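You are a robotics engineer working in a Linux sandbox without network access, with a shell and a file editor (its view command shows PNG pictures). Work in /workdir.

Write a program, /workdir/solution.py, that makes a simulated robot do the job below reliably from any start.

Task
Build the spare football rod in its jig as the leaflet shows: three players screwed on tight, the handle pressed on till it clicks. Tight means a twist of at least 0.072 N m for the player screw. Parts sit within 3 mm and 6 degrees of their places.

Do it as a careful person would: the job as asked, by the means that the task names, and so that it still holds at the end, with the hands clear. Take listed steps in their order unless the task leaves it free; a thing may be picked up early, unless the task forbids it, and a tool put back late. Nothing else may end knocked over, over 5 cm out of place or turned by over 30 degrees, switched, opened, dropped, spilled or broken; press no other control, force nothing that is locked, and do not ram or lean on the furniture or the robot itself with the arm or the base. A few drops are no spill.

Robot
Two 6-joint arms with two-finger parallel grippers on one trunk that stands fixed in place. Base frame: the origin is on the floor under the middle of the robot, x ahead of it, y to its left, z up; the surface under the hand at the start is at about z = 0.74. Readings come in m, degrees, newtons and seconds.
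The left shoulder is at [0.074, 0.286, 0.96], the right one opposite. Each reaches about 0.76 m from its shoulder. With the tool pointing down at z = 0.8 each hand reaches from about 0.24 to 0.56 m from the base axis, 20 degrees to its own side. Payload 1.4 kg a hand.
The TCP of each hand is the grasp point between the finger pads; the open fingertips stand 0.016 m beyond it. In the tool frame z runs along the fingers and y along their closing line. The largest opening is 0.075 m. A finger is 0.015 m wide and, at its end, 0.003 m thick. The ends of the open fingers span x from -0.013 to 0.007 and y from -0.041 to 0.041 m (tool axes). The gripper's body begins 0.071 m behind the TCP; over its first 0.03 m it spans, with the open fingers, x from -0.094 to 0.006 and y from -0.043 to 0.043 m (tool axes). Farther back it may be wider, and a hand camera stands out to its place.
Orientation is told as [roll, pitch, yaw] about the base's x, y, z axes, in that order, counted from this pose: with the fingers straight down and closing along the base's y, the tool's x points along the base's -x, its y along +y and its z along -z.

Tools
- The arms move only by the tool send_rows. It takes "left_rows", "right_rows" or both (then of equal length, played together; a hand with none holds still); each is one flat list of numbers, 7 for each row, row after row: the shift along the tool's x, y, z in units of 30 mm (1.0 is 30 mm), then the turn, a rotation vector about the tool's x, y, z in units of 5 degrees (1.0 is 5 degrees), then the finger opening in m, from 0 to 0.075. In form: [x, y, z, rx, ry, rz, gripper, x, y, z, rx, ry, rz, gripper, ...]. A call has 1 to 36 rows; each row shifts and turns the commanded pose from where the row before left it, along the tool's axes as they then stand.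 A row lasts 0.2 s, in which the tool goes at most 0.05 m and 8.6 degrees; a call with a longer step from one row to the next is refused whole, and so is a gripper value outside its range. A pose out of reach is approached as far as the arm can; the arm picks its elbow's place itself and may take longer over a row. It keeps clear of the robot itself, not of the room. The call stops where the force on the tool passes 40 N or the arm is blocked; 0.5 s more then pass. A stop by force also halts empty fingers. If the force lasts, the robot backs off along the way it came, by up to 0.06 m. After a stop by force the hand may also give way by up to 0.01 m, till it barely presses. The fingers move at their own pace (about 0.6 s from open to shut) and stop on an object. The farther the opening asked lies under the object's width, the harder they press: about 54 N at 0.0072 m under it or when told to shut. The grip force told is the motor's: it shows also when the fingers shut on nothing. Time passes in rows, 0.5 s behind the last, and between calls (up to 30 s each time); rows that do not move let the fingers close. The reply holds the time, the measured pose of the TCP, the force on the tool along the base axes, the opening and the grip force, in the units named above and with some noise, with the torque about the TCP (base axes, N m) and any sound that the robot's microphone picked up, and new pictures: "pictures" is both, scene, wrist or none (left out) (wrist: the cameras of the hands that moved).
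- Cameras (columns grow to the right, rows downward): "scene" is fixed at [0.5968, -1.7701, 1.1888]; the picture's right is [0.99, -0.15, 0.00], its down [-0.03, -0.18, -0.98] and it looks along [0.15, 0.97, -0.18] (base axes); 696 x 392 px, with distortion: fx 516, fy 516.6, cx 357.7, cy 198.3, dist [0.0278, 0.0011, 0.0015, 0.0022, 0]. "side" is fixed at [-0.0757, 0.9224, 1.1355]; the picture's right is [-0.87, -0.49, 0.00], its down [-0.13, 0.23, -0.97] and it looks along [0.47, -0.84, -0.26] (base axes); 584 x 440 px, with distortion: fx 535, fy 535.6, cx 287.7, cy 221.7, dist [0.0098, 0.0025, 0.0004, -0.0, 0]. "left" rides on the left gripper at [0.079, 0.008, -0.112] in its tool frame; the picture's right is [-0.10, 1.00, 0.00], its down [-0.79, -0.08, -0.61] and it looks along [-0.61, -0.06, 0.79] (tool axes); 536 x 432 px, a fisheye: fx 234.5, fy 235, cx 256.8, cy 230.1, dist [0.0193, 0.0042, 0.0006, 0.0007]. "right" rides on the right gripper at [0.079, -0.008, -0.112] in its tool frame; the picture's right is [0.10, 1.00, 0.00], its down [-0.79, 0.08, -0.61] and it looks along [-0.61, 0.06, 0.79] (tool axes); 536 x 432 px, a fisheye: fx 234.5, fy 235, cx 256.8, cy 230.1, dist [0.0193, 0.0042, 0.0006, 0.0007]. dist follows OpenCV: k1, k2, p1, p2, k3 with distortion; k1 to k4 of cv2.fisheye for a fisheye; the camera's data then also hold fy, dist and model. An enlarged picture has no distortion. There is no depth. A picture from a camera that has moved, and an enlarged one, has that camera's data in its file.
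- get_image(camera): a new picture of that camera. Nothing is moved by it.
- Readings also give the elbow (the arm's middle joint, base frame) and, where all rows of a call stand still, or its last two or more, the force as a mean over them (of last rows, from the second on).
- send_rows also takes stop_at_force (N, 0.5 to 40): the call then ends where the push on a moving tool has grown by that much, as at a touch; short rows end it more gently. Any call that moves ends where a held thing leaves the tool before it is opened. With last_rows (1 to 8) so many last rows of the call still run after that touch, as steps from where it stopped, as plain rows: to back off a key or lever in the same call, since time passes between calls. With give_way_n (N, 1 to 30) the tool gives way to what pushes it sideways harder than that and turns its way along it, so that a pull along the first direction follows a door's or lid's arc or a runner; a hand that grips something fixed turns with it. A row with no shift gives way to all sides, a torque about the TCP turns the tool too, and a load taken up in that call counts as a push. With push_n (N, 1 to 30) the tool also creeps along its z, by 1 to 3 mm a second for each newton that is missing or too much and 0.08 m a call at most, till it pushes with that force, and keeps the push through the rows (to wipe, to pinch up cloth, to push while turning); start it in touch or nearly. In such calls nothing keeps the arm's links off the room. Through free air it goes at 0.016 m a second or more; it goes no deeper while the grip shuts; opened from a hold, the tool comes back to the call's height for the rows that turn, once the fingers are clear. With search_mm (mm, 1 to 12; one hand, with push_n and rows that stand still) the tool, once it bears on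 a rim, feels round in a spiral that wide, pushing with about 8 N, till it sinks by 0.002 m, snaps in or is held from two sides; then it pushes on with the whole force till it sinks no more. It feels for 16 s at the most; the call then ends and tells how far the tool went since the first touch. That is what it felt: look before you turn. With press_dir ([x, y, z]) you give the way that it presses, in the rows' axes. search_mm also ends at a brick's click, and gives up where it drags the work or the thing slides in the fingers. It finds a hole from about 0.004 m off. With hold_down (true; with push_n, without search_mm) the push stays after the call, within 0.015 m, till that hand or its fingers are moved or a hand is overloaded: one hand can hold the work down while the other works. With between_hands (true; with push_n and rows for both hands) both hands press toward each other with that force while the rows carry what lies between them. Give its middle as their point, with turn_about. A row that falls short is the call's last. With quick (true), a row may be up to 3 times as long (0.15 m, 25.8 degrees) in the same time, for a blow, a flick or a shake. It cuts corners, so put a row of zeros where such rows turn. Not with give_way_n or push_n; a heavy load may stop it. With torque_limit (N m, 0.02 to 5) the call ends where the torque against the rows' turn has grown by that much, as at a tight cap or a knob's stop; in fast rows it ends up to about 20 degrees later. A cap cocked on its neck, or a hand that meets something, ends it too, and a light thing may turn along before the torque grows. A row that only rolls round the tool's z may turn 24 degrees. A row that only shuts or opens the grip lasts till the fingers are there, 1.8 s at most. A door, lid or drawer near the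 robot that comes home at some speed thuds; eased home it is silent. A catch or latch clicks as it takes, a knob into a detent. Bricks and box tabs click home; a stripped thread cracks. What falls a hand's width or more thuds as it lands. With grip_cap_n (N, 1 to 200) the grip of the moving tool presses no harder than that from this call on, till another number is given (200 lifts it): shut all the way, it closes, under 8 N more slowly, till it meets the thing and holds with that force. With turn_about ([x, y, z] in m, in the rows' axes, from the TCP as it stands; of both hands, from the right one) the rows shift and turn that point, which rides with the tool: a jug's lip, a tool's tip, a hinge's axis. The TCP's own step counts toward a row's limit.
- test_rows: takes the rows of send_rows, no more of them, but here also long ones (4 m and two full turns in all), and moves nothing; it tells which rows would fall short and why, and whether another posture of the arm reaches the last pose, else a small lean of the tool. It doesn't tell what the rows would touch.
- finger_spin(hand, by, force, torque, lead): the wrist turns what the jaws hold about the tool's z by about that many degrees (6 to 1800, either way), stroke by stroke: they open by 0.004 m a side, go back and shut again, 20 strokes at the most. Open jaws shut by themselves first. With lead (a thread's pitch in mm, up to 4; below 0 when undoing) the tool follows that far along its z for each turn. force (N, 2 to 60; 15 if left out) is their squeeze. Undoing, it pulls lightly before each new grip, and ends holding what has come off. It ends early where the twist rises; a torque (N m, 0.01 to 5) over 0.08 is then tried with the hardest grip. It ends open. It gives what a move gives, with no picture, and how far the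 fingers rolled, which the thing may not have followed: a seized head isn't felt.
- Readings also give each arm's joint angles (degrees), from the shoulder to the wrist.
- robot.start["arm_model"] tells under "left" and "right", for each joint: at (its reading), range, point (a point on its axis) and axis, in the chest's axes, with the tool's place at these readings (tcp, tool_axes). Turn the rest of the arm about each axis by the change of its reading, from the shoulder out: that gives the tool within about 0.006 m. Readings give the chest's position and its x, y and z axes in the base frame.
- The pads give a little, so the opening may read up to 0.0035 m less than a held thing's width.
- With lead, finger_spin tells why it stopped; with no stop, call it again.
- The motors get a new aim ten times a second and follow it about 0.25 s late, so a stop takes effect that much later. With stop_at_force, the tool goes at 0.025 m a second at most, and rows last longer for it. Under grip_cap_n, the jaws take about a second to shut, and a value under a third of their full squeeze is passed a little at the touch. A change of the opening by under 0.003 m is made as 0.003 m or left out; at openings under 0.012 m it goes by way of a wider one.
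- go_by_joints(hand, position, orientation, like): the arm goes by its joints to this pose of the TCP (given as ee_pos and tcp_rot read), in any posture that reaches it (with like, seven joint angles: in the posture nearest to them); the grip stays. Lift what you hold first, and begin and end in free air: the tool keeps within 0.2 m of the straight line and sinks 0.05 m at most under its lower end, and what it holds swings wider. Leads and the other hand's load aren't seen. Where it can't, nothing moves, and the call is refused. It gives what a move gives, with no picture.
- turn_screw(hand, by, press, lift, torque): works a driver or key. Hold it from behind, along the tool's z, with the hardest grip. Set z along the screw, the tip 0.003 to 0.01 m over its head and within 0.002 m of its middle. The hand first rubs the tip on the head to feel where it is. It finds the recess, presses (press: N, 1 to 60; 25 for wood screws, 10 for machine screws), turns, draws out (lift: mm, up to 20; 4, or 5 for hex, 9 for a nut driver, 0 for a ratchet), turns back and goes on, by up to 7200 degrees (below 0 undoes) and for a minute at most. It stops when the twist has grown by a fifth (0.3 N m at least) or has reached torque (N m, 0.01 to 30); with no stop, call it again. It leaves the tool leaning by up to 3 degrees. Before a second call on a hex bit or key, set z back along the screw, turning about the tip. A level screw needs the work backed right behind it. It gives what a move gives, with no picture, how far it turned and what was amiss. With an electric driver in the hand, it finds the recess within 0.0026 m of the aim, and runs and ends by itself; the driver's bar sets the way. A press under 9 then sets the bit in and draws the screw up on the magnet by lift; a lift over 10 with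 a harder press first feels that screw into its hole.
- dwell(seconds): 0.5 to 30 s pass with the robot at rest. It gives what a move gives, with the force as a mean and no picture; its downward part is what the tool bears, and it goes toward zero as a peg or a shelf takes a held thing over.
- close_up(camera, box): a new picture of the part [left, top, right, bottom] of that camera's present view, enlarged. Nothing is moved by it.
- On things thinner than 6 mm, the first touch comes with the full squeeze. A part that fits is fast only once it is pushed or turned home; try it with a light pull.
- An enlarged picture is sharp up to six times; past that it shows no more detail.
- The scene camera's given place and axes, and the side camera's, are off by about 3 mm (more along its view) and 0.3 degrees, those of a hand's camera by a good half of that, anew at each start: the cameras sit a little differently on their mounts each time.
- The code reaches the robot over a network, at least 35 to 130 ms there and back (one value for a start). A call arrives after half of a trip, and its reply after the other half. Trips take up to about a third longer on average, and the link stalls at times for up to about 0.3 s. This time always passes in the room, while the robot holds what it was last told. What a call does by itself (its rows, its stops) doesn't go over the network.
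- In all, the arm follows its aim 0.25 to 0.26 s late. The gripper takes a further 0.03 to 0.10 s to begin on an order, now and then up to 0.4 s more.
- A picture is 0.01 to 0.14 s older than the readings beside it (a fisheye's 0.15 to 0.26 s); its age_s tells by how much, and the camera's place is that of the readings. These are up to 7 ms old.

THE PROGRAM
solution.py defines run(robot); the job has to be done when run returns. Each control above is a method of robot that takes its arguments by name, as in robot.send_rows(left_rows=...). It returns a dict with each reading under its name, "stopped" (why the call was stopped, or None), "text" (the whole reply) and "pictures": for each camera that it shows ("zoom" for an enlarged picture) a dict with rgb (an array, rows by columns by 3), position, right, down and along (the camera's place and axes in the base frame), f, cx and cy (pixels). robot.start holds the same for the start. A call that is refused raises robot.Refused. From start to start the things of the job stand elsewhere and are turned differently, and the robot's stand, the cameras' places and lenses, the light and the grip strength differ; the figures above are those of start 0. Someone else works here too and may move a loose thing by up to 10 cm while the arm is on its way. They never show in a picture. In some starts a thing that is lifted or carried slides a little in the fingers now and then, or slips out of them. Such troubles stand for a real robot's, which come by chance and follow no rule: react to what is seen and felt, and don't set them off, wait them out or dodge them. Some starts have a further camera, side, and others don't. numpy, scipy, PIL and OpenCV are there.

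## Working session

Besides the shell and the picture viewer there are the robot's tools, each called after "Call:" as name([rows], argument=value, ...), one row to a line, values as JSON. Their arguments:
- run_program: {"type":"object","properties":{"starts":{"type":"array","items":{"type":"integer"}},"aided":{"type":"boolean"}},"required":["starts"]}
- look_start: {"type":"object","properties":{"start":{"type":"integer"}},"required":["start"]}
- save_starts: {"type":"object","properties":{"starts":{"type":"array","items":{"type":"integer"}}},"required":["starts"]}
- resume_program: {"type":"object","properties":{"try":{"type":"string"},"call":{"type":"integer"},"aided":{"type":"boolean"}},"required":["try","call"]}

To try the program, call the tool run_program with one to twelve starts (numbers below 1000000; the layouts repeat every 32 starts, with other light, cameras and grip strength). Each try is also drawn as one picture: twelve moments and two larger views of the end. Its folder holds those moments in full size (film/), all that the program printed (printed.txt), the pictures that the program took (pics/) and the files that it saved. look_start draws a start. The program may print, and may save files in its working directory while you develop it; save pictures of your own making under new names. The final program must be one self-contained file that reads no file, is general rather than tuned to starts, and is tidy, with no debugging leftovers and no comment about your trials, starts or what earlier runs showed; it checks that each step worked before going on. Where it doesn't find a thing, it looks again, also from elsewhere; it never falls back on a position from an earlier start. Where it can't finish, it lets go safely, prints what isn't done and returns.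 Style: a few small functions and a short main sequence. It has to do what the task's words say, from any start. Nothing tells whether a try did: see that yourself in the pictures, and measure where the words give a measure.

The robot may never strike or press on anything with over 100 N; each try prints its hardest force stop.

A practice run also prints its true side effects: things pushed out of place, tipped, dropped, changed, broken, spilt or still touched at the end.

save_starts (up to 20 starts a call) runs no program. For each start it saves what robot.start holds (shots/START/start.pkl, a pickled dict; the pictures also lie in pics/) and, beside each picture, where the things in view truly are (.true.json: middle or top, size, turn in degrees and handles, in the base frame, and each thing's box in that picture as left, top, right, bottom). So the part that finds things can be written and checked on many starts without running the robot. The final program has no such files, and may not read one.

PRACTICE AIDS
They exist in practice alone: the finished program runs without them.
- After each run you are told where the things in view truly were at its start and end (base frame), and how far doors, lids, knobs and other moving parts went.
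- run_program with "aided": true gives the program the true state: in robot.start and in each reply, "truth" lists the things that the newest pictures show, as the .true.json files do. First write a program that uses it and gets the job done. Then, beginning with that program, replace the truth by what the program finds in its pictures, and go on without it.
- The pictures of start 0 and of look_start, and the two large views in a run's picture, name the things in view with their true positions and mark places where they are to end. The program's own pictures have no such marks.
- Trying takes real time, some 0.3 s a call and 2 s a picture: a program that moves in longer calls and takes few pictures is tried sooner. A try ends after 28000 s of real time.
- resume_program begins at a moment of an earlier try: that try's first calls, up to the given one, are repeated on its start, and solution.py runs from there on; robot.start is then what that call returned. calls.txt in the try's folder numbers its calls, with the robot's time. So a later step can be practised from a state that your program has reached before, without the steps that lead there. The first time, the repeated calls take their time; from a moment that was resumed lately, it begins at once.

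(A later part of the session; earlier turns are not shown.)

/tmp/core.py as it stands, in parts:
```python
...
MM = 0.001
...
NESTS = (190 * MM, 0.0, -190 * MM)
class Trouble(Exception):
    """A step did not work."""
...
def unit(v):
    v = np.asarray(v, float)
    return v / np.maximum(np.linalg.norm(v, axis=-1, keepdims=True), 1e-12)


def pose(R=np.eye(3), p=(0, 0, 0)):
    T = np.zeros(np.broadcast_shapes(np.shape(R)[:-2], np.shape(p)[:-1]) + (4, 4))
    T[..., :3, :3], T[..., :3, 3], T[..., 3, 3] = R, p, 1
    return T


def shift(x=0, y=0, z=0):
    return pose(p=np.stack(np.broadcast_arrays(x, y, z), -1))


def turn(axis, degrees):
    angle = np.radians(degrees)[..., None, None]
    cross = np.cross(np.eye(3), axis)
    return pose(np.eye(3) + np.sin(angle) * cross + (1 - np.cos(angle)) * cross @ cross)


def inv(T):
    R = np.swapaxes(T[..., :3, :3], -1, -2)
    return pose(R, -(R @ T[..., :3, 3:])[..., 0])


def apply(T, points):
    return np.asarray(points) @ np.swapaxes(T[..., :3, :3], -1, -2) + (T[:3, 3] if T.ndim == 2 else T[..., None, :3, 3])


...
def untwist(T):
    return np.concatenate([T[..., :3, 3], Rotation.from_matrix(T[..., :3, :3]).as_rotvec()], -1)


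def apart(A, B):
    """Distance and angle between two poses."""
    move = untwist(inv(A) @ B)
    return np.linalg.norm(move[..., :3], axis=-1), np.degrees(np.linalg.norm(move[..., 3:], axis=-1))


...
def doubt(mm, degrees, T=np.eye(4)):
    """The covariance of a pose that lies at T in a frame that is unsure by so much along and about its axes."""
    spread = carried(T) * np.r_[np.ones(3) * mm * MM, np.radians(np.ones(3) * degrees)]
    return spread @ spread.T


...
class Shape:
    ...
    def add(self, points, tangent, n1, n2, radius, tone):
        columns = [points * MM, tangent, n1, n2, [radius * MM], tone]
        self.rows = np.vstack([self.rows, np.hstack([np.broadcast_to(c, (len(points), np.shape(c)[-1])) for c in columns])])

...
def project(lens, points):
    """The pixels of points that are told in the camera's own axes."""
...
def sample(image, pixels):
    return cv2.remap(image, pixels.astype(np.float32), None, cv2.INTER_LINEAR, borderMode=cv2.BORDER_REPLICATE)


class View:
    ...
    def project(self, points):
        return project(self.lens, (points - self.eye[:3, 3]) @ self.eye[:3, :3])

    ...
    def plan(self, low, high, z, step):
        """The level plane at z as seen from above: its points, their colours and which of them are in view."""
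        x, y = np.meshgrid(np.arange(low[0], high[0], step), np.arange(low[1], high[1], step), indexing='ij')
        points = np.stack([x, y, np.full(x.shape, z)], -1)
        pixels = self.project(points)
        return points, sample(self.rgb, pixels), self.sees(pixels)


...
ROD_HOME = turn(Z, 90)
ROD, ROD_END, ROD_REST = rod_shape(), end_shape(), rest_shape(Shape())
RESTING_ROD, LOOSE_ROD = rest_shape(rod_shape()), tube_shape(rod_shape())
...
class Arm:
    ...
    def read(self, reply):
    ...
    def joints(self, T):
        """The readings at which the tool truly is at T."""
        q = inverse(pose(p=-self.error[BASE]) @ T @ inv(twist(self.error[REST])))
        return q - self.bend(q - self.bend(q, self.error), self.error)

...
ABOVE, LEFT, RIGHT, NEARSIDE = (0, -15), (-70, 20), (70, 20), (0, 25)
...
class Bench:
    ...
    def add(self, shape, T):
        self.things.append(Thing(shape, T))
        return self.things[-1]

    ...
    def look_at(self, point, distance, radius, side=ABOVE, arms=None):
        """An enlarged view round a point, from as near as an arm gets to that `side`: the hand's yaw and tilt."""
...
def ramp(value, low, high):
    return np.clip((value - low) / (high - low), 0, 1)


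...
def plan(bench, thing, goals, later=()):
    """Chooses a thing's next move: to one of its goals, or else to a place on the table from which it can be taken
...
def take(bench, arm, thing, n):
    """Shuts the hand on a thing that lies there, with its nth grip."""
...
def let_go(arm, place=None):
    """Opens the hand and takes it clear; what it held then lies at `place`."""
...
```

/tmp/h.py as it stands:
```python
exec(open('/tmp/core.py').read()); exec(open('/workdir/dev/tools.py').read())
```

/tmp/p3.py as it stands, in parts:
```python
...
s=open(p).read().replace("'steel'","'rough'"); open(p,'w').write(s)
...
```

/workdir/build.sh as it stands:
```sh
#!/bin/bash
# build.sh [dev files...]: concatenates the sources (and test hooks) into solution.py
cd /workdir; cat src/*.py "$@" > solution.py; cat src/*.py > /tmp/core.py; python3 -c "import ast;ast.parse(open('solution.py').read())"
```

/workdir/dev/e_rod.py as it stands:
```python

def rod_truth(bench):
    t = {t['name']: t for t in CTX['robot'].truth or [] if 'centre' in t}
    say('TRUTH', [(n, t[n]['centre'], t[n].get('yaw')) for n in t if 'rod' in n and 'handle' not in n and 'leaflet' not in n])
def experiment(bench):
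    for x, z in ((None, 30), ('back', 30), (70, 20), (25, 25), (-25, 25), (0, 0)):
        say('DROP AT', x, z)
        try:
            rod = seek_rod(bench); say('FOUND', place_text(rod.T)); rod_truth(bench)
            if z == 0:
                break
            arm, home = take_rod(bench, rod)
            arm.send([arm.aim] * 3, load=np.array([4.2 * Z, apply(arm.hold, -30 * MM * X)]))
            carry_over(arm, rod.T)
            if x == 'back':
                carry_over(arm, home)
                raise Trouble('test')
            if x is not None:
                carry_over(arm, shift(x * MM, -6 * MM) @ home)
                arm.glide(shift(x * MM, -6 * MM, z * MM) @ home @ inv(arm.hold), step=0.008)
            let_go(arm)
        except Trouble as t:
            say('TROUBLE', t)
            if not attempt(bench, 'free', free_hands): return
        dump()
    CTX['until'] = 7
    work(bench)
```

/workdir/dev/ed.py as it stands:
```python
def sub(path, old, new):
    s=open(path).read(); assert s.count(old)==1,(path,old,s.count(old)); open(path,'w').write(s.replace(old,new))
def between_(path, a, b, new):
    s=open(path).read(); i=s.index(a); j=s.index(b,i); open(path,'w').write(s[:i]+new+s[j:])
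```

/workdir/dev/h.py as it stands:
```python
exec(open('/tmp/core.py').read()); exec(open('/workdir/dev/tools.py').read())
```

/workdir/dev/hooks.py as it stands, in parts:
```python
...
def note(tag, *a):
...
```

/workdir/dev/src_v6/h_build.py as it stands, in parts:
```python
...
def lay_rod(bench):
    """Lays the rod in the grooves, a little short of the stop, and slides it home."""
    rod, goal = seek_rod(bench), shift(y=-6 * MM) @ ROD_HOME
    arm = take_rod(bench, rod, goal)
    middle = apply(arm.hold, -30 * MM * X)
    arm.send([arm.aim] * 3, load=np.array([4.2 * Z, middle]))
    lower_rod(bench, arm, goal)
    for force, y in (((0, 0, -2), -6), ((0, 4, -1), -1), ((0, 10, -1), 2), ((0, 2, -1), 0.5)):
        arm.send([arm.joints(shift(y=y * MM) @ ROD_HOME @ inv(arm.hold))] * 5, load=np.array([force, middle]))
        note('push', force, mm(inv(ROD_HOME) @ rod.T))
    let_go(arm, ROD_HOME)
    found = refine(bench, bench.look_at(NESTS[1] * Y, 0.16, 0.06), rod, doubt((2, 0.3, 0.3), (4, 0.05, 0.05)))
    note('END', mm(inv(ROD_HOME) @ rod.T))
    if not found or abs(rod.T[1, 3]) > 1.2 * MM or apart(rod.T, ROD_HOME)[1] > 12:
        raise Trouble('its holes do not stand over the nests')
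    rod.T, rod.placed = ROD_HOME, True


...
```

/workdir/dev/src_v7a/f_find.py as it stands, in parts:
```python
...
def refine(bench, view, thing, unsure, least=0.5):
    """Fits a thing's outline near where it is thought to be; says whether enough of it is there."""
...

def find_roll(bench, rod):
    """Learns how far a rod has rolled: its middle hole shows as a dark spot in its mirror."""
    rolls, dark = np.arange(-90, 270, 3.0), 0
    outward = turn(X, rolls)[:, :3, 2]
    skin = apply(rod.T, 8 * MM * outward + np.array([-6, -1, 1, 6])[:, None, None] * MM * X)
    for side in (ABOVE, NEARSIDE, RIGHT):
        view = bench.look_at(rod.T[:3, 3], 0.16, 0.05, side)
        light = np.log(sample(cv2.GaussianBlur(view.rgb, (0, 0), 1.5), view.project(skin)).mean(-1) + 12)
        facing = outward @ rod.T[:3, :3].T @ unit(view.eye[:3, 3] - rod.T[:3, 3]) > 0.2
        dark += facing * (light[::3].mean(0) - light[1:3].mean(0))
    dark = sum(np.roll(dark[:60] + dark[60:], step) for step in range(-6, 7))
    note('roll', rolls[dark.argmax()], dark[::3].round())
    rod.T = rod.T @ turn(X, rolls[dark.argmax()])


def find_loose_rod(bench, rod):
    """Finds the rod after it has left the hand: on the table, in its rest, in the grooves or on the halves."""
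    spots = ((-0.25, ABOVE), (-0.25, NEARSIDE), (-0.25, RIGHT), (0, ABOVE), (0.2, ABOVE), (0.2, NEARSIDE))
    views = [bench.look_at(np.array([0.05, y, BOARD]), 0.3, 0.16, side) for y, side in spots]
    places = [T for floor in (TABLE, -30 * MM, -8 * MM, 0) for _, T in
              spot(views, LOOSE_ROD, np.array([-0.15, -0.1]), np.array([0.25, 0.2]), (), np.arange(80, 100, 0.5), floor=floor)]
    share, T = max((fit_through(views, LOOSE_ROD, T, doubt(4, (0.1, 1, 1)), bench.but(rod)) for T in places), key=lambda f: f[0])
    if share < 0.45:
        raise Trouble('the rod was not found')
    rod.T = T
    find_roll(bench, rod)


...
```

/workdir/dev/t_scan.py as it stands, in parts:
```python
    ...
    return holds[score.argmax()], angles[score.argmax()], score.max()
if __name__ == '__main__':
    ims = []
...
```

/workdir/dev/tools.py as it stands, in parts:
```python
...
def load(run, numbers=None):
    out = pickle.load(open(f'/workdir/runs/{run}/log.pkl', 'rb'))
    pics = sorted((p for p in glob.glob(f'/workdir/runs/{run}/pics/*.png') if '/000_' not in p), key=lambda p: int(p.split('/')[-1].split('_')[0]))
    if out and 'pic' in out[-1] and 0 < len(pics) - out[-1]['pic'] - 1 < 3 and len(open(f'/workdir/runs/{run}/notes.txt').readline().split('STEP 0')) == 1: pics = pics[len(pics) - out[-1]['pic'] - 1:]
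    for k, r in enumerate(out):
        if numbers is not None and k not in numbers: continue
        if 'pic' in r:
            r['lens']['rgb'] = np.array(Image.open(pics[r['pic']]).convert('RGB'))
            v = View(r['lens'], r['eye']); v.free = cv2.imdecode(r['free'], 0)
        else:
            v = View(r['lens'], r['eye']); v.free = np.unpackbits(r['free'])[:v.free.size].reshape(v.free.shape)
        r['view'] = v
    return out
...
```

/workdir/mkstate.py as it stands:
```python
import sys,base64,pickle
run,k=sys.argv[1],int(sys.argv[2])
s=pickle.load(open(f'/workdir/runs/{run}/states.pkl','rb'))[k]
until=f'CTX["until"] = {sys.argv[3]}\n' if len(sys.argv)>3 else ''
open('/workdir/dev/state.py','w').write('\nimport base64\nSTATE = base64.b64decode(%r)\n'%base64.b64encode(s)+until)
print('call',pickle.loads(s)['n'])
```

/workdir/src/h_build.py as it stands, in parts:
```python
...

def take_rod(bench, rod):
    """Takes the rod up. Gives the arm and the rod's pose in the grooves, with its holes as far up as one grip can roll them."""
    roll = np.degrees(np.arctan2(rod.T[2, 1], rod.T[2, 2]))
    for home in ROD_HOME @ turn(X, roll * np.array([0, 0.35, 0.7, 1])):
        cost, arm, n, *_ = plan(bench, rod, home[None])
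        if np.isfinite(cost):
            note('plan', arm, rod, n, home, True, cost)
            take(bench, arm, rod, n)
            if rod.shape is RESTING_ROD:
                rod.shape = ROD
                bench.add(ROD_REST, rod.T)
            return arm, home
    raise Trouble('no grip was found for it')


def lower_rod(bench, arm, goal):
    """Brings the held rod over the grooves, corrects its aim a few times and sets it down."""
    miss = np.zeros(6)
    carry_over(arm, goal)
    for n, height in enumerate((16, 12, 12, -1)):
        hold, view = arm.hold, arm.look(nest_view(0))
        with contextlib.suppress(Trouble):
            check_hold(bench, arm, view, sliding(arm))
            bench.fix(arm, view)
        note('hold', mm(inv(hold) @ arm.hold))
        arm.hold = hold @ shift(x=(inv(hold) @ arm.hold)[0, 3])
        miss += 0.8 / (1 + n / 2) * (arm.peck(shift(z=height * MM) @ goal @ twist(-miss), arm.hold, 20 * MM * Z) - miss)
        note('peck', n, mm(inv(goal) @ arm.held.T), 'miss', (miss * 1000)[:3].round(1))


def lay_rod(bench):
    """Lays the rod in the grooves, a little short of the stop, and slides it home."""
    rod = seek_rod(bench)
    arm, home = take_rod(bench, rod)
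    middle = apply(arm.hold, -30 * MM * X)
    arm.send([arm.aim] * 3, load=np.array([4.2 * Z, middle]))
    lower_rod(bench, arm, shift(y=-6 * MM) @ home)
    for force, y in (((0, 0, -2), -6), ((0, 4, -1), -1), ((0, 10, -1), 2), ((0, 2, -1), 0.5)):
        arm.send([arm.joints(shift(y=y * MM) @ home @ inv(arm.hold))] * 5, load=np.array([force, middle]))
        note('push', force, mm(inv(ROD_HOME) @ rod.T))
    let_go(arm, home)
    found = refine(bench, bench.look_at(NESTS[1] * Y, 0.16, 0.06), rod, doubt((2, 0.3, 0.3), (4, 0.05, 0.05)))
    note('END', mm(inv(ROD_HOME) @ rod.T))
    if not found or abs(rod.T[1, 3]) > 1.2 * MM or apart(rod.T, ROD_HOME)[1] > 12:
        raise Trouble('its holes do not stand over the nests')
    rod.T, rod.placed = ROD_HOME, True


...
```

```bash
cd /workdir && grep -v -E " fix jig|through" runs/044_start39/notes.txt | cut -c1-200 | head -90
```

```text
[239] DROP AT None 30
[242] v0 refine rrod 0.77 (110.9 80.9 -22.9 | -0.4 -0.1 90.1) moved [ 0.9 -0.6 -0.7  0.  -0.1  0.2]
[242] FOUND (110.9 80.9 -22.9 | -0.4 -0.1 90.1)
[242] TRUTH [('drilled steel rod', [0.605, 0.24, 0.762], 90.0), ('rod rest', [0.605, 0.24, 0.751], -90.0)]
[242] PLAN 1.1 left rrod (110.9 80.9 -22.9 | -0.4 -0.1 90.1) grip (-36.0 2.1 7.7 | 15.0 0.0 180.0) 0.024 to (0.0 0.0 0.0 | 0.0 0.0 90.0) True
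[250] v1 refine rrod 0.70 (109.7 79.7 -21.9 | -0.5 -0.1 90.2) moved [-1.2  1.2  1.  -0.1 -0.   0.1]
[252] v2 refine rrod 0.69 (110.4 80.2 -21.4 | -0.5 -0.1 90.0) moved [ 0.5 -0.8  0.4 -0.  -0.  -0.2]
[255] grip off [ 0.1  0.   0.2  0.1 -0.7 -0.4] q [-12.  66.  53.  48.   3.  81.]
[256] width 0.0156
[261] DROP AT back 30
[289] roll 30.0 [ -0.  -0.   0.   1.   1.  -1.  -3.  -7. -19. -21. -17. -12.   1.   8.   7.   4.   1.  -0.  -0.  -0.]
[289] FOUND (111.7 80.9 -22.7 | 30.3 0.0 90.2)
[289] TRUTH [('drilled steel rod', [0.607, 0.241, 0.762], -179.0), ('rod rest', [0.606, 0.24, 0.751], -90.0)]
[289] PLAN 5.4 left rod (111.7 80.9 -22.7 | 30.3 0.0 90.2) grip (-36.0 7.8 7.8 | 45.0 0.0 180.0) 0.024 to (0.0 0.0 0.0 | 0.0 0.0 90.0) True
[297] grip off [ 0.4 -0.6  0.4  0.1  0.1 -0.1] q [-12.  67.  50.  51.   3.  80.]
[298] width 0.0156
[305] TROUBLE test
[313] DROP AT 70 20
[341] roll 27.0 [ -0.  -0.   0.   2.   2.  -0.  -2.  -9. -18. -19. -15.  -9.   3.   7.   6.   3.   1.  -0.  -0.  -0.]
[341] FOUND (110.4 82.2 -22.3 | 27.3 0.0 90.2)
[341] TRUTH [('drilled steel rod', [0.606, 0.243, 0.762], -3.0), ('rod rest', [0.606, 0.24, 0.751], -90.0)]
[341] PLAN 4.5 left rod (110.4 82.2 -22.3 | 27.3 0.0 90.2) grip (-36.0 7.8 7.8 | 45.0 0.0 180.0) 0.024 to (0.0 0.0 0.0 | 0.0 0.0 90.0) True
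[353] grip off [-0.9 -0.4 -0.7 -0.1  0.6  0.3] q [-13.  63.  59.  43.   5.  80.]
[354] width 0.0156
[366] DROP AT 25 25
[394] roll 84.0 [ 5.  4.  2. -0. -2. -3. -3.  0.  3.  5.  5.  2. -0. -1. -0.  0.  0.  1.  4.  6.]
[394] FOUND (95.9 -4.5 -27.3 | 84.0 3.7 89.4)
[394] TRUTH [('drilled steel rod', [0.586, 0.156, 0.765], -179.0), ('rod rest', [0.609, 0.24, 0.751], -90.0)]
[394] TROUBLE no grip was found for it
[397] DROP AT -25 25
[425] roll 78.0 [ 7.  5.  1. -2. -4. -4. -4. -3. -1. -0.  1. -0. -0. -0. -0.  0.  1.  4.  8.  9.]
[425] FOUND (92.6 -4.0 -23.5 | 77.9 3.1 90.0)
[425] TRUTH [('drilled steel rod', [0.586, 0.156, 0.765], -179.0), ('rod rest', [0.609, 0.24, 0.751], -90.0)]
[425] TROUBLE no grip was found for it
[428] DROP AT 0 0
[456] roll 78.0 [ 5.  3.  0. -2. -3. -3. -1.  2.  4.  5.  4.  0. -0. -0. -0. -0.  0.  2.  5.  6.]
[456] FOUND (92.9 -3.3 -24.1 | 77.9 3.4 89.7)
[456] TRUTH [('drilled steel rod', [0.586, 0.156, 0.765], -179.0), ('rod rest', [0.609, 0.24, 0.751], -90.0)]
[456] STEP 6 the rod clock 744.0 719.1
[484] roll 78.0 [ 7.  6.  2. -1. -2. -2. -1.  3.  4.  4.  4.  0. -0. -0.  0.  0.  1.  3.  8.  9.]
[484] TROUBLE the rod no grip was found for it
[487] STEP 106 the rod clock 799.9 770.7
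[515] roll 84.0 [26. 20. 11.  4. -1. -2.  0.  2.  3.  5.  3. -0. -0. -0. -0.  1.  4. 11. 20. 26.]
[515] TROUBLE the rod no grip was found for it
[518] STEP 206 the rod clock 854.8 826.1
[546] roll 78.0 [ 7.  5.  1. -1. -2. -2. -2.  1.  3.  3.  3.  1. -1. -0. -0. -0.  0.  2.  7.  7.]
[546] TROUBLE the rod no grip was found for it
[549] STEP 306 the rod clock 910.4 881.1
[577] roll 81.0 [ 4.  3.  1. -1. -2. -2. -3. -2.  0.  1.  2.  1. -1. -0. -0.  0.  0.  1.  3.  4.]
[577] TROUBLE the rod no grip was found for it
[580] STEP 406 the rod clock 966.2 936.9
[608] roll 81.0 [ 5.  4.  1. -2. -4. -4. -5. -4. -1. -0.  0.  0. -1. -1. -0. -0.  0.  2.  5.  7.]
[608] TROUBLE the rod no grip was found for it
[611] STEP 506 the rod clock 1021.2 992.3
[639] roll 78.0 [ 6.  5.  1. -1. -3. -3. -2.  1.  2.  3.  3.  1. -1. -0. -0.  0.  0.  2.  6.  7.]
[639] TROUBLE the rod no grip was found for it
[642] STEP 606 the rod clock 1076.7 1048.1
[670] roll 81.0 [ 5.  4.  1. -2. -4. -4. -5. -2.  2.  4.  4.  3. -0. -1. -0. -0.  0.  1.  5.  6.]
[670] TROUBLE the rod no grip was found for it
[673] STEP 706 the rod clock 1131.9 1103.4
[701] roll 81.0 [ 5.  4.  1. -2. -3. -4. -4. -2.  1.  4.  4.  3. -0. -2. -1. -0. -0.  1.  4.  6.]
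[701] TROUBLE the rod no grip was found for it
[704] STEP 806 the rod clock 1186.8 1158.6
[732] roll -12.0 [ 3.  2.  1. -1. -1. -1.  0.  4.  5.  6.  5.  1. -1. -0. -0. -0.  0.  1.  4.  4.]
[732] PLAN 0.3 left rod (94.0 -3.0 -25.0 | -12.0 3.5 89.7) grip (-36.0 0.7 8.0 | 5.0 0.0 180.0) 0.024 to (0.0 0.0 0.0 | 0.0 0.0 90.0) True
[743] grip off [0.8 0.7 0.4 0.  0.5 0. ] q [-20.  66.  54.  46.   3.  72.]
[744] width 0.0156
[750] v135 refine rod 0.67 (1.2 -4.8 37.6 | 0.2 1.0 89.0) moved [-0.3 -0.9 -1.4  0.2  1.  -0.8]
[750] hold [-0.3 -0.9 -1.4  0.2  1.  -0.8]
[752] peck 0 [-0.6 -0.8 21.1 -0.6 -0.1 -0.3] miss [-0.5 -0.6  4. ]
[753] v136 refine rod 0.54 (-1.6 -6.4 22.5 | -1.2 -1.1 92.0) moved [ 0.2  2.3  1.5 -0.6 -1.   2.2]
[753] hold [ 0.2  2.3  1.5 -0.6 -1.   2.2]
[754] peck 1 [ 0.4 -1.3 14.2 -0.6 -0.8 -0.2] miss [-0.3 -1.3  5.2]
[755] v137 refine rod 0.62 (-1.1 -5.6 16.2 | -1.2 -3.0 92.2) moved [ 0.1  2.4  2.  -0.6 -2.3  2.3]
[755] hold [ 0.1  2.4  2.  -0.6 -2.3  2.3]
[757] peck 2 [ 1.8 -0.1 12.5  0.2  0.1  0.4] miss [ 0.4 -1.3  5.4]
[758] v138 refine rod 0.62 (-2.2 -3.7 13.7 | -0.4 -0.7 92.6) moved [ 0.5  2.3  1.2 -0.6 -0.7  2.2]
[758] hold [ 0.5  2.3  1.2 -0.6 -0.7  2.2]
[759] peck 3 [ 0.1 -0.9  0.3  0.4  0.9  0.3] miss [ 0.4 -1.6  5.9]
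[760] push (0, 0, -2) [-4.4  0.2 -2.3  0.3  0.6  0.3]
[761] push (0, 4, -1) [ 2.6  0.1 -1.   0.3 -0.4  0.5]
[763] push (0, 10, -1) [ 6.4  1.2 -1.1  0.3 -0.9  0.7]
[765] push (0, 2, -1) [ 4.6 -0.1 -1.3 -0.  -0.4  0.6]
[770] v139 refine rod 0.62 (0.2 0.7 0.0 | 4.7 0.0 90.0) moved [ 0.7 -0.2  0.   4.7  0.   0. ]
[770] END [ 0.7 -0.2  0.   4.7  0.   0. ]
[770] STEP 7 the left front half clock 1283.8 1213.0
```

```bash
cd /workdir && cat show.py | head -40; python3 - <<'E'
import pickle
L=pickle.load(open('/workdir/runs/044_start39/log.pkl','rb'))
print([(i,l['n']) for i,l in enumerate(L) if l['n'] in range(280,290) or l['n'] in range(384,395) or l['n'] in range(720,733) or l['n']>765])
E
```

```text
import sys
exec(open('/workdir/dev/h.py').read())
a=sys.argv; show(a[1],[int(x) for x in a[4:] if x!='bare'],cols=int(a[2]),scale=float(a[3]),bare='bare' in a)
[(8, 282), (9, 285), (10, 287), (11, 289), (29, 384), (30, 387), (31, 390), (32, 392), (33, 394), (128, 722), (129, 725), (130, 728), (131, 730), (132, 732), (139, 770)]
```

```bash
cd /workdir && python3 show.py 044_start39 4 0.6 9 10 11 139 31 32 33 130 bare
```

```text
(no output)
```

View /tmp/a.png

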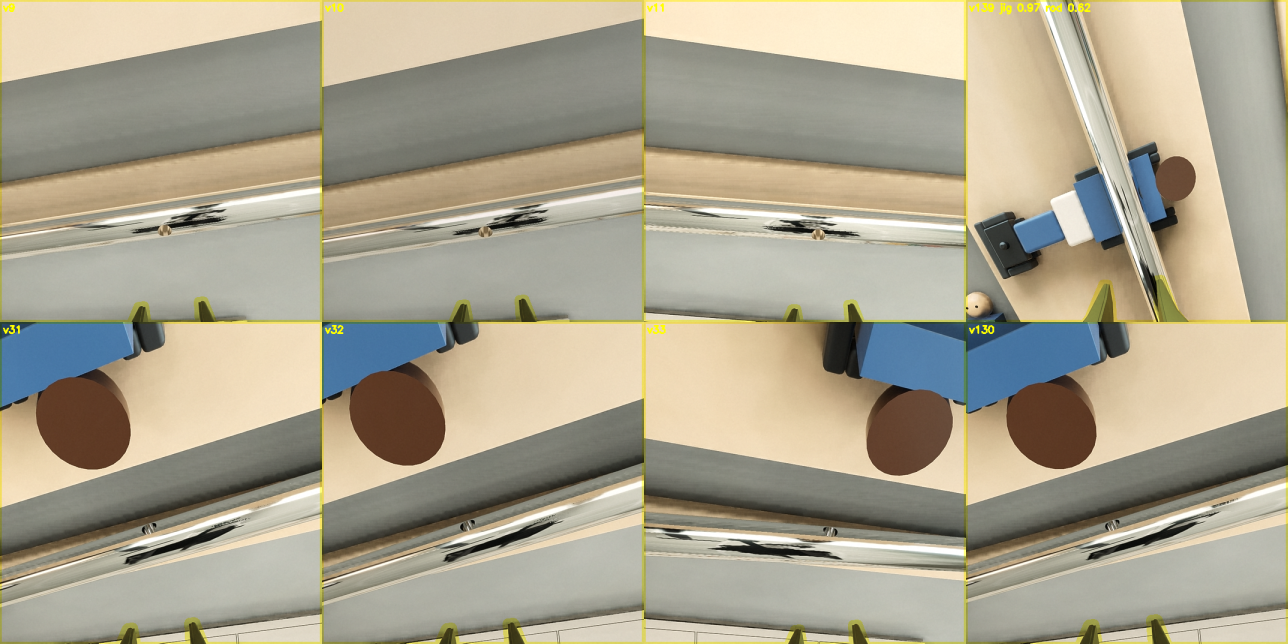

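```bash
cd /workdir && cat dev/h.py | head -30; grep -n -A16 "^def load" dev/tools.py; cat > dev/t_roll.py <<'E'
exec(open('/workdir/dev/h.py').read())
import re
def sets(run):
    L = load(run); out = []
    notes = open(f'/workdir/runs/{run}/notes.txt').read().split('\n'); best = None; through = []
    for line in notes:
        m = re.match(r'\[(\d+)\] through \((.*?)\) \[(.*)\]', line)
        if m:
            v = [float(x) for x in m[2].replace('|', '').split()]; s = np.array(m[3].split(), float)
            through.append((s[6:].mean(), pose(Rotation.from_euler('xyz', v[3:], degrees=True).as_matrix(), np.array(v[:3]) * MM)))
        m = re.match(r'\[(\d+)\] roll', line)
        if m:
            n = int(m[1]); k = max(i for i, v in enumerate(L) if v.n <= n)
            out.append((max(through, key=lambda t: t[0])[1], L[k - 2:k + 1])); through = []
    return out
if __name__ == '__main__':
    rows = []
    for run in ('043_start39', '044_start39'):
        for T, views in sets(run)[:5]:
            xs, rolls = np.arange(-15, 15.1, 0.25), np.arange(-90, 270, 2.0)
            outward = turn(X, rolls)[:, :3, 2]
            skin = apply(T, 8 * MM * outward[:, None] + xs[:, None] * MM * X)
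            rows.append(np.hstack([sample(v.rgb, v.project(skin)) * (outward @ T[:3, :3].T @ unit(v.eye[:3, 3] - T[:3, 3]) > 0.2)[:, None, None] for v in views]))
    rows += [rows[0] * 0] * (-len(rows) % 3)
    im = np.vstack([np.hstack(rows[k:k + 3]) for k in range(0, len(rows), 3)])
    cv2.imwrite('/tmp/a.png', im[..., ::-1].clip(0, 255).astype(np.uint8))
E
python3 dev/t_roll.py
```

```text
exec(open('/tmp/core.py').read()); exec(open('/workdir/dev/tools.py').read())
33:def load(run, numbers=None):
34-    out = pickle.load(open(f'/workdir/runs/{run}/log.pkl', 'rb'))
35-    pics = sorted((p for p in glob.glob(f'/workdir/runs/{run}/pics/*.png') if '/000_' not in p), key=lambda p: int(p.split('/')[-1].split('_')[0]))
36-    if out and 'pic' in out[-1] and 0 < len(pics) - out[-1]['pic'] - 1 < 3 and len(open(f'/workdir/runs/{run}/notes.txt').readline().split('STEP 0')) == 1: pics = pics[len(pics) - out[-1]['pic'] - 1:]
37-    for k, r in enumerate(out):
38-        if numbers is not None and k not in numbers: continue
39-        if 'pic' in r:
40-            r['lens']['rgb'] = np.array(Image.open(pics[r['pic']]).convert('RGB'))
41-            v = View(r['lens'], r['eye']); v.free = cv2.imdecode(r['free'], 0)
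42-        else:
43-            v = View(r['lens'], r['eye']); v.free = np.unpackbits(r['free'])[:v.free.size].reshape(v.free.shape)
44-        r['view'] = v
45-    return out
46-def bundle(make, par, free, obs, rounds=4):
47-    """obs: [view, T, others]"""
48-    for it in range(rounds):
49-        shape = make(par); H = np.zeros((len(free),) * 2); g = np.zeros(len(free)); ss = nn = 0Traceback (most recent call last):
  File "/workdir/dev/t_roll.py", line 19, in <module>
    for T, views in sets(run)[:5]:
                    ~~~~^^^^^
  File "/workdir/dev/t_roll.py", line 13, in sets
    n = int(m[1]); k = max(i for i, v in enumerate(L) if v.n <= n)
                       ~~~^^^^^^^^^^^^^^^^^^^^^^^^^^^^^^^^^^^^^^^^
  File "/workdir/dev/t_roll.py", line 13, in <genexpr>
    n = int(m[1]); k = max(i for i, v in enumerate(L) if v.n <= n)
                                                         ^^^
AttributeError: 'dict' object has no attribute 'n'
```

```bash
cd /workdir && sed -i "s/if v.n <= n)/if v['n'] <= n)/; s/L\[k - 2:k + 1\]))/[r['view'] for r in L[k - 2:k + 1]]))/" dev/t_roll.py && python3 dev/t_roll.py
```

```text
(no output)
```

View /tmp/a.png

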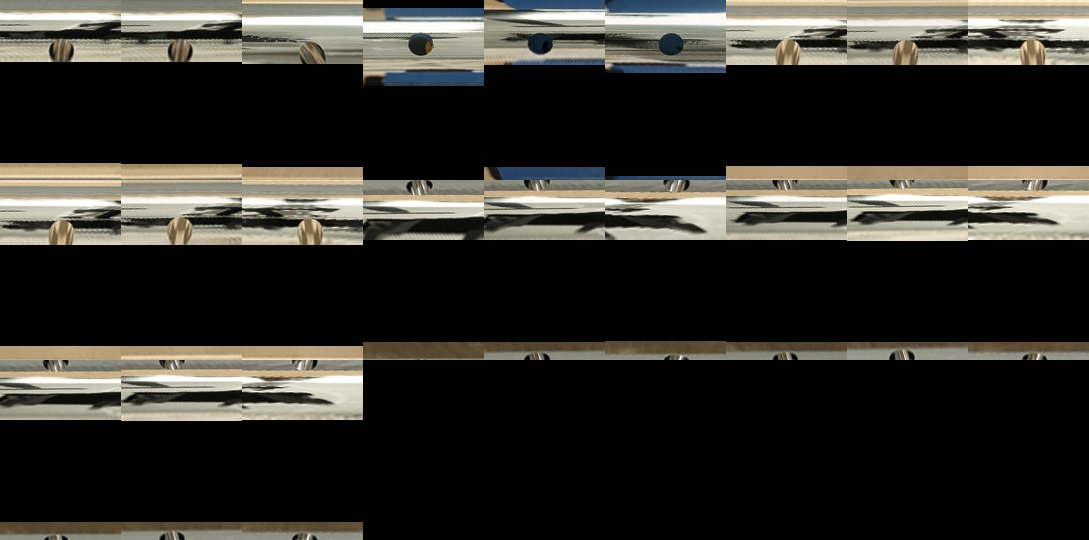

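```bash
cd /workdir && cat > dev/t_roll2.py <<'E'
__name__ = 'x'; exec(open('/workdir/dev/t_roll.py').read())
import os
def roll_of(T, views):
    outward, broken = turn(X, np.arange(-90, 270, 3.0))[:, :3, 2], 0
    skin = apply(T, 8 * MM * outward[:, None] + np.arange(-9, 9.1, 0.5)[:, None] * MM * X)
    for view in views:
        facing = outward @ T[:3, :3].T @ unit(view.eye[:3, 3] - T[:3, 3]) > 0.1
        steps = np.abs(np.diff(sample(view.rgb, view.project(skin)), axis=1)).sum(-1)
        broken += facing[:, None] * (ramp(steps, 20, 90) - 0.12)
    broken = sum(np.roll(broken[:60] + broken[60:], (row, column), (0, 1)) for row in range(-6, 7) for column in range(-6, 7))
    row, column = np.unravel_index(broken.argmax(), broken.shape)
    other = broken[np.abs((np.arange(60) - row + 30) % 60 - 30) > 13].max()
    return 3 * row - 90, column / 2 - 8.75, round(float(broken.max()), 1), round(float(other), 1)
for run in ('043_start39', '044_start39'):
    for T, views in sets(run): print(run, roll_of(T, views))
for run in sorted(os.listdir('/workdir/runs')):
    if run[:3] not in ('039', '042', '044'): continue
    L = pickle.load(open(f'/workdir/runs/{run}/log.pkl', 'rb'))
    ks = [k for k, r in enumerate(L) if any(i[1] == 'rod' for i in r['items'])]
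    if ks:
        r = load(run, [ks[-1]])[ks[-1]]; item = [i for i in r['items'] if i[1] == 'rod'][-1]
        print(run, roll_of(ROD_HOME, [r['view']]), 'fit', untwist(inv(ROD_HOME) @ item[4])[[0, 3]] * (1000, 57.3), '%.2f' % item[5])
E
python3 dev/t_roll2.py
```

```text
043_start39 (np.int64(18), np.float64(0.25), 234.8, 21.4)
043_start39 (np.int64(0), np.float64(-0.75), 45.2, -10.4)
044_start39 (np.int64(15), np.float64(0.25), 229.2, 61.0)
044_start39 (np.int64(9), np.float64(0.25), 211.2, 41.1)
044_start39 (np.int64(-84), np.float64(-0.75), 161.1, 17.7)
044_start39 (np.int64(-90), np.float64(-0.25), 211.9, 34.6)
044_start39 (np.int64(-87), np.float64(-1.25), 213.6, 20.5)
044_start39 (np.int64(-84), np.float64(-3.25), 172.6, 21.9)
044_start39 (np.int64(87), np.float64(0.75), 170.7, 20.4)
044_start39 (np.int64(-87), np.float64(-1.25), 188.1, 16.3)
044_start39 (np.int64(-84), np.float64(-1.75), 199.2, 17.5)
044_start39 (np.int64(-84), np.float64(-0.25), 202.3, 19.3)
044_start39 (np.int64(-87), np.float64(-1.25), 219.0, 26.6)
044_start39 (np.int64(-84), np.float64(0.75), 175.3, 24.3)
044_start39 (np.int64(-84), np.float64(-0.25), 148.8, 22.0)
044_start39 (np.int64(-87), np.float64(-1.75), 207.8, 18.4)
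039_start10 (np.int64(6), np.float64(-0.75), 38.1, -6.6) fit [0.546 2.293] 0.96
039_start12 (np.int64(0), np.float64(-0.25), 43.4, -15.3) fit [0.713 3.28 ] 0.96
039_start13 (np.int64(-6), np.float64(0.25), 60.0, 11.4) fit [ 0.483 -0.016] 0.88
039_start14 (np.int64(-6), np.float64(-0.25), 28.0, -12.9) fit [0.481 2.548] 0.96
039_start15 (np.int64(-3), np.float64(-0.75), 41.2, -8.6) fit [0.552 3.919] 0.92
039_start17 (np.int64(3), np.float64(0.75), 50.8, 3.4) fit [0.399 3.314] 0.88
039_start18 (np.int64(-6), np.float64(-0.25), 56.5, -9.3) fit [0.291 1.878] 0.96
039_start19 (np.int64(0), np.float64(0.25), 36.6, -9.6) fit [0.459 2.909] 0.83
039_start20 (np.int64(-9), np.float64(0.75), 49.7, -13.9) fit [0.431 3.582] 0.88
039_start21 (np.int64(6), np.float64(-0.75), 42.0, -3.1) fit [0.425 5.838] 0.88
039_start6 (np.int64(-3), np.float64(-0.25), 54.0, -11.0) fit [0.377 5.477] 0.88
042_start14 (np.int64(-3), np.float64(-0.75), 31.7, -10.9) fit [0.484 3.192] 0.96
042_start15 (np.int64(-3), np.float64(-0.75), 41.3, -10.4) fit [0.526 5.958] 1.00
042_start16 (np.int64(0), np.float64(1.75), 50.4, -6.2) fit [0.35  2.559] 0.96
042_start17 (np.int64(-3), np.float64(0.75), 49.6, 10.5) fit [0.364 1.734] 0.92
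042_start19 (np.int64(3), np.float64(0.25), 40.7, -6.9) fit [0.405 4.138] 0.92
042_start21 (np.int64(9), np.float64(-0.75), 37.7, -5.5) fit [0.375 5.887] 0.88
042_start39 (np.int64(-45), np.float64(2.75), 7.3, -1.5) fit [92.421  0.029] 0.26
042_start46 (np.int64(-3), np.float64(-0.25), 39.8, -6.5) fit [0.492 1.623] 1.00
042_start47 (np.int64(-9), np.float64(-0.25), 27.8, -2.2) fit [0.485 4.524] 1.00
042_start48 (np.int64(0), np.float64(0.75), 48.2, -7.8) fit [0.532 3.234] 0.79
042_start51 (np.int64(0), np.float64(-0.25), 20.1, -12.6) fit [0.367 4.43 ] 0.88
042_start52 (np.int64(0), np.float64(-0.25), 53.5, -12.4) fit [0.436 4.589] 0.96
044_start39 (np.int64(-66), np.float64(-6.75), 14.0, 8.9) fit [0.689 4.691] 0.62
```

```bash
cd /workdir && python3 - <<'E'
exec(open('/workdir/dev/ed.py').read())
h='src/h_build.py'; f='src/f_find.py'
between_(f, 'def find_roll(', 'def find_loose_rod(', '''def shows_hole(bench, view, rod):
    return refine(bench, view, rod, doubt((2, 0.3, 0.3), (4, 0.05, 0.05)), least=0.7)


def find_roll(bench, rod):
    """Learns how far a rod has rolled. What it mirrors runs along it in streaks, and only a hole breaks them."""
    outward, broken = turn(X, np.arange(-90, 270, 3.0))[:, :3, 2], 0
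    skin = apply(rod.T, 8 * MM * outward[:, None] + np.arange(-9, 9.1, 0.5)[:, None] * MM * X)
    for side in (NEARSIDE, RIGHT, ABOVE):
        view = bench.look_at(rod.T[:3, 3], 0.16, 0.05, side)
        facing = outward @ rod.T[:3, :3].T @ unit(view.eye[:3, 3] - rod.T[:3, 3]) > 0.1
        steps = np.abs(np.diff(sample(view.rgb, view.project(skin)), axis=1)).sum(-1)
        broken += facing[:, None] * (ramp(steps, 20, 90) - 0.12)
    broken = sum(np.roll(broken[:60] + broken[60:], step, (0, 1)) for step in itertools.product(range(-6, 7), repeat=2))
    row, column = np.unravel_index(broken.argmax(), broken.shape)
    note('roll', 3 * row - 90, column / 2 - 8.75, broken.max())
    rod.T = rod.T @ shift(x=(column / 2 - 8.75) * MM) @ turn(X, 3 * row - 90)
    shows_hole(bench, view, rod)


''')
between_(h, 'def take_rod(', 'def lower_rod(', '''def take_rod(bench, rod):
    """Takes the rod up, with a grip that rolls its holes as far up as one grip can on the way to the grooves; gives the arm."""
    roll = np.degrees(np.arctan2(rod.T[2, 1], rod.T[2, 2]))
    for T in rod.T @ turn(X, -roll * np.array([0, 0.35, 0.7, 1])):
        rod.T = T
        cost, arm, n, *_ = plan(bench, rod, ROD_HOME[None])
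        if np.isfinite(cost):
            note('plan', arm, rod, n, ROD_HOME, True, cost)
            take(bench, arm, rod, n)
            if rod.shape is RESTING_ROD:
                rod.shape = ROD
                bench.add(ROD_REST, rod.T)
            return arm
    raise Trouble('no grip was found for it')


''')
sub(h, 'arm, home = take_rod(bench, rod)', 'arm = take_rod(bench, rod)')
sub(h, 'lower_rod(bench, arm, shift(y=-6 * MM) @ home)', 'lower_rod(bench, arm, shift(y=-6 * MM) @ ROD_HOME)')
sub(h, 'arm.joints(shift(y=y * MM) @ home @ inv(arm.hold))', 'arm.joints(shift(y=y * MM) @ ROD_HOME @ inv(arm.hold))')
sub(h, '''    let_go(arm, home)
    found = refine(bench, bench.look_at(NESTS[1] * Y, 0.16, 0.06), rod, doubt((2, 0.3, 0.3), (4, 0.05, 0.05)))
''', '''    let_go(arm, ROD_HOME)
    found = any(shows_hole(bench, bench.look_at(y * Y, 0.16, 0.06), rod) for y in NESTS[1::-1])
''')
sub(h, 'apart(rod.T, ROD_HOME)[1] > 12', 'apart(rod.T, ROD_HOME)[1] > 9')
sub('dev/e_rod.py', 'arm, home = take_rod(bench, rod)', 'arm, home = take_rod(bench, rod), ROD_HOME')
sub('dev/e_rod.py', "((None, 30), ('back', 30), (70, 20), (25, 25), (-25, 25), (0, 0))", "((70, 20), (25, 25), (-25, 25), (-50, 25), (0, 0))")
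E
./build.sh dev/hooks.py dev/state.py dev/e_rod.py
```

```text
(no output)
```

Call:
resume_program(try="042_start39", call=239, aided=true)

```text
start 39: the program ran to its end; ended at 1350 s after 524 calls; force stops 0; side effects: none; picture: runs/045_start39/film.png
truly, at the start (base frame, m): drilled steel rod middle [0.605, 0.24, 0.762], turned 90.0 degrees; player back half middle [0.33, 0.541, 0.749], turned 0.0 degrees; player front half middle [0.356, 0.115, 0.747], turned -10.0 degrees; player back half middle [0.377, 0.261, 0.749], turned -17.0 degrees; player front half middle [0.365, -0.02, 0.747], turned -9.0 degrees; player back half middle [0.655, 0.168, 0.749], turned -180.0 degrees; player front half middle [0.368, -0.337, 0.747], turned -151.0 degrees; player screw middle [0.305, -0.142, 0.743], turned -69.0 degrees; player screw middle [0.502, -0.105, 0.743], turned 7.0 degrees; rod handle middle [0.593, -0.158, 0.756], turned -73.0 degrees; screw block middle [0.435, -0.14, 0.75], turned -90.0 degrees; electric cross screwdriver middle [0.55, -0.291, 0.899], turned 0.0 degrees; cross screwdriver middle [0.477, 0.537, 0.755], turned 20.0 degrees; way bar (green end pushed in: it drives in; red: o middle [0.55, -0.295, 0.848], slid to 0.005 (shut -0.005, open 0.005); electric cross screwdriver shaft middle [0.55, -0.29, 0.795], turned to -0.0 degrees (shut 0.0, open 360.0); tool block middle [0.55, -0.29, 0.775], turned 0.0 degrees
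truly, at the end (base frame, m): drilled steel rod middle [0.561, 0.154, 0.748], turned 0.0 degrees; player back half middle [0.475, 0.38, 0.779], turned -90.0 degrees; player front half middle [0.356, 0.115, 0.747], turned -10.0 degrees; player back half middle [0.475, 0.0, 0.779], turned -90.0 degrees; player front half middle [0.365, -0.02, 0.747], turned -9.0 degrees; player back half middle [0.475, 0.191, 0.779], turned -90.0 degrees; player front half middle [0.368, -0.337, 0.747], turned -151.0 degrees; player screw middle [0.305, -0.142, 0.743], turned -69.0 degrees; player screw middle [0.38, -0.132, 0.743], turned -137.0 degrees; player screw middle [0.649, -0.056, 0.743], turned -115.0 degrees; rod handle middle [0.607, -0.161, 0.756], turned -102.0 degrees; rod rest middle [0.606, 0.24, 0.751], turned -90.0 degrees; spare rod leaflet middle [0.808, 0.101, 0.873], turned -95.0 degrees; screw block middle [0.435, -0.14, 0.75], turned -90.0 degrees; cross screwdriver middle [0.477, 0.537, 0.755], turned 20.0 degrees; electric cross screwdriver middle [0.55, -0.291, 0.899], turned 0.0 degrees
truly, parts that move: way bar (green end pushed in: it drives in; red: o slides from -5 (shut) to 5 (open) mm: 5 at the start, 5 to 5 on the way, 5 at the end; electric cross screwdriver shaft turns from 0 (shut) to 360 (open) degrees: -0 at the start, -0 to -0 on the way, -0 at the end
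the rod: the fingers did not shut on it
the rod: no grip was found for it
the rod: no grip was found for it
the rod: no grip was found for it
the rod: no grip was found for it
the rod: no grip was found for it
the rod: no grip was found for it
the rod: no clear way was found
the rod: no grip was found for it
the rod: no grip was found for it
the rod: no grip was found for it
the rod: no grip was found for it
```

```bash
cd /workdir && grep -v -E " fix jig|through|peck|hold|push|grip off|width" runs/045_start39/notes.txt | cut -c1-170 | head -70
```

```text
[239] DROP AT 70 20
[242] v0 refine rrod 0.77 (110.9 80.9 -22.9 | -0.4 -0.1 90.1) moved [ 0.9 -0.6 -0.7  0.  -0.1  0.2]
[242] FOUND (110.9 80.9 -22.9 | -0.4 -0.1 90.1)
[242] TRUTH [('drilled steel rod', [0.605, 0.24, 0.762], 90.0), ('rod rest', [0.605, 0.24, 0.751], -90.0)]
[242] PLAN 1.1 left rrod (110.9 80.9 -22.9 | -0.4 -0.1 90.1) grip (-36.0 2.1 7.7 | 15.0 0.0 180.0) 0.024 to (0.0 0.0 0.0 | 0.0 0.0 90.0) True
[250] v1 refine rrod 0.66 (110.0 79.9 -22.4 | -0.4 -0.2 90.1) moved [-1.   0.9  0.5 -0.1 -0.1  0. ]
[252] v2 refine rrod 0.73 (110.3 79.6 -21.7 | -0.5 -0.2 90.0) moved [-0.3 -0.3  0.7 -0.  -0.  -0.1]
[272] DROP AT 25 25
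[302] roll 57 -3.25 48.63687
[302] v11 refine rod 0.79 (55.6 -8.9 -37.9 | 59.2 0.1 91.5) moved [ 0.4 -0.1  0.2  2.3  0.   0. ]
[302] FOUND (55.6 -8.9 -37.9 | 59.2 0.1 91.5)
[302] TRUTH [('drilled steel rod', [0.561, 0.154, 0.748], 0.0), ('rod rest', [0.606, 0.24, 0.751], -90.0)]
[302] TROUBLE no grip was found for it
[305] DROP AT -25 25
[334] roll 57 1.75 48.033054
[334] v20 refine rod 0.88 (54.1 -0.6 -25.4 | 59.1 -3.0 91.7) moved [ 2.2 -0.2  0.3  2.3  0.  -0. ]
[334] FOUND (54.1 -0.6 -25.4 | 59.1 -3.0 91.7)
[334] TRUTH [('drilled steel rod', [0.561, 0.154, 0.748], 0.0), ('rod rest', [0.606, 0.24, 0.751], -90.0)]
[334] TROUBLE no grip was found for it
[337] DROP AT -50 25
[365] roll 60 4.25 29.896778
[365] v29 refine rod 0.00 (54.4 -1.1 -7.6 | 59.8 -3.9 93.3) moved [0. 0. 0. 0. 0. 0.]
[365] FOUND (54.4 -1.1 -7.6 | 59.8 -3.9 93.3)
[365] TRUTH [('drilled steel rod', [0.561, 0.154, 0.748], 0.0), ('rod rest', [0.606, 0.24, 0.751], -90.0)]
[365] TROUBLE no grip was found for it
[366] DROP AT 0 0
[394] roll 60 -3.25 26.565067
[394] v38 refine rod 0.71 (53.4 -9.6 -27.2 | 62.4 -1.7 92.3) moved [-0.9 -0.1  0.3  2.4 -0.   0. ]
[394] FOUND (53.4 -9.6 -27.2 | 62.4 -1.7 92.3)
[394] TRUTH [('drilled steel rod', [0.561, 0.154, 0.748], 0.0), ('rod rest', [0.606, 0.24, 0.751], -90.0)]
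[394] STEP 6 the rod clock 660.1 636.5
[423] roll 57 4.25 15.565851
[423] v47 refine rod 0.00 (51.7 -0.9 -4.4 | 56.7 -4.5 93.8) moved [0. 0. 0. 0. 0. 0.]
[423] PLAN 6.3 left rod (51.7 -0.9 -4.4 | 17.0 -4.5 93.8) grip (-32.2 3.5 9.7 | 21.2 -18.7 172.9) 0.024 to (0.0 0.0 0.0 | 0.0 0.0 90.0) True
[431] TROUBLE the rod the fingers did not shut on it
[434] STEP 106 the rod clock 729.2 688.5
[464] roll 21 -3.25 50.670128
[464] v58 refine rod 0.67 (61.0 -8.3 -39.3 | 20.3 0.5 90.7) moved [ 0.7 -0.1  0.1 -0.4  0.  -0. ]
[464] TROUBLE the rod no grip was found for it
[467] STEP 206 the rod clock 793.8 757.4
[498] roll 51 -3.25 42.23875
[498] v67 refine rod 0.79 (55.7 -10.2 -39.9 | 52.8 0.6 91.4) moved [-1.   0.2 -0.3  1.9 -0.  -0. ]
[498] TROUBLE the rod no grip was found for it
[501] STEP 306 the rod clock 859.2 821.9
[530] roll 57 4.75 39.626602
[530] v76 refine rod 0.00 (52.0 -0.7 -4.9 | 56.7 -4.6 93.8) moved [0. 0. 0. 0. 0. 0.]
[530] TROUBLE the rod no grip was found for it
[531] STEP 406 the rod clock 914.0 888.1
[559] roll -6 -5.75 -16.488384
[559] v85 refine rod 0.25 (52.6 -19.2 -9.1 | -11.9 0.1 90.0) moved [ 0.8  0.2 -0.1 -6.   0.   0. ]
[559] TROUBLE the rod no grip was found for it
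[562] STEP 506 the rod clock 974.0 941.9
[593] roll -3 0.25 85.775246
[593] v94 refine rod 0.75 (63.2 -6.5 -36.2 | -0.7 -0.2 90.1) moved [-0.3 -0.2  0.1  2.4  0.  -0. ]
[593] TROUBLE the rod no grip was found for it
[596] STEP 606 the rod clock 1038.3 1002.2
[626] roll 63 2.25 62.443966
[626] v103 refine rod 0.71 (55.8 -4.5 -39.6 | 65.0 0.5 91.4) moved [-0.8 -0.   0.2  2.2 -0.   0. ]
[626] TROUBLE the rod no grip was found for it
[629] STEP 706 the rod clock 1099.4 1066.5
[629] TROUBLE the rod no clear way was found
[632] STEP 806 the rod clock 1103.8 1066.5
[663] roll 57 2.25 76.50141
[663] v112 refine rod 0.76 (54.6 -0.4 -25.0 | 55.0 -1.6 92.7) moved [ 1.3 -0.1  0.2 -1.8  0.  -0. ]
[663] TROUBLE the rod no grip was found for it
[666] STEP 906 the rod clock 1168.0 1132.7
[697] roll -3 0.25 74.36917
[697] v121 refine rod 0.67 (63.5 -6.8 -36.5 | -2.7 0.2 90.3) moved [-0.2 -0.2  0.1  0.4  0.  -0. ]
[697] TROUBLE the rod no grip was found for it
[700] STEP 1006 the rod clock 1231.7 1196.1
```

```bash
cd /workdir
python3 mkstate.py 042_start51 14 16 && ./build.sh dev/hooks.py dev/state.py
```

```text
call 861
```

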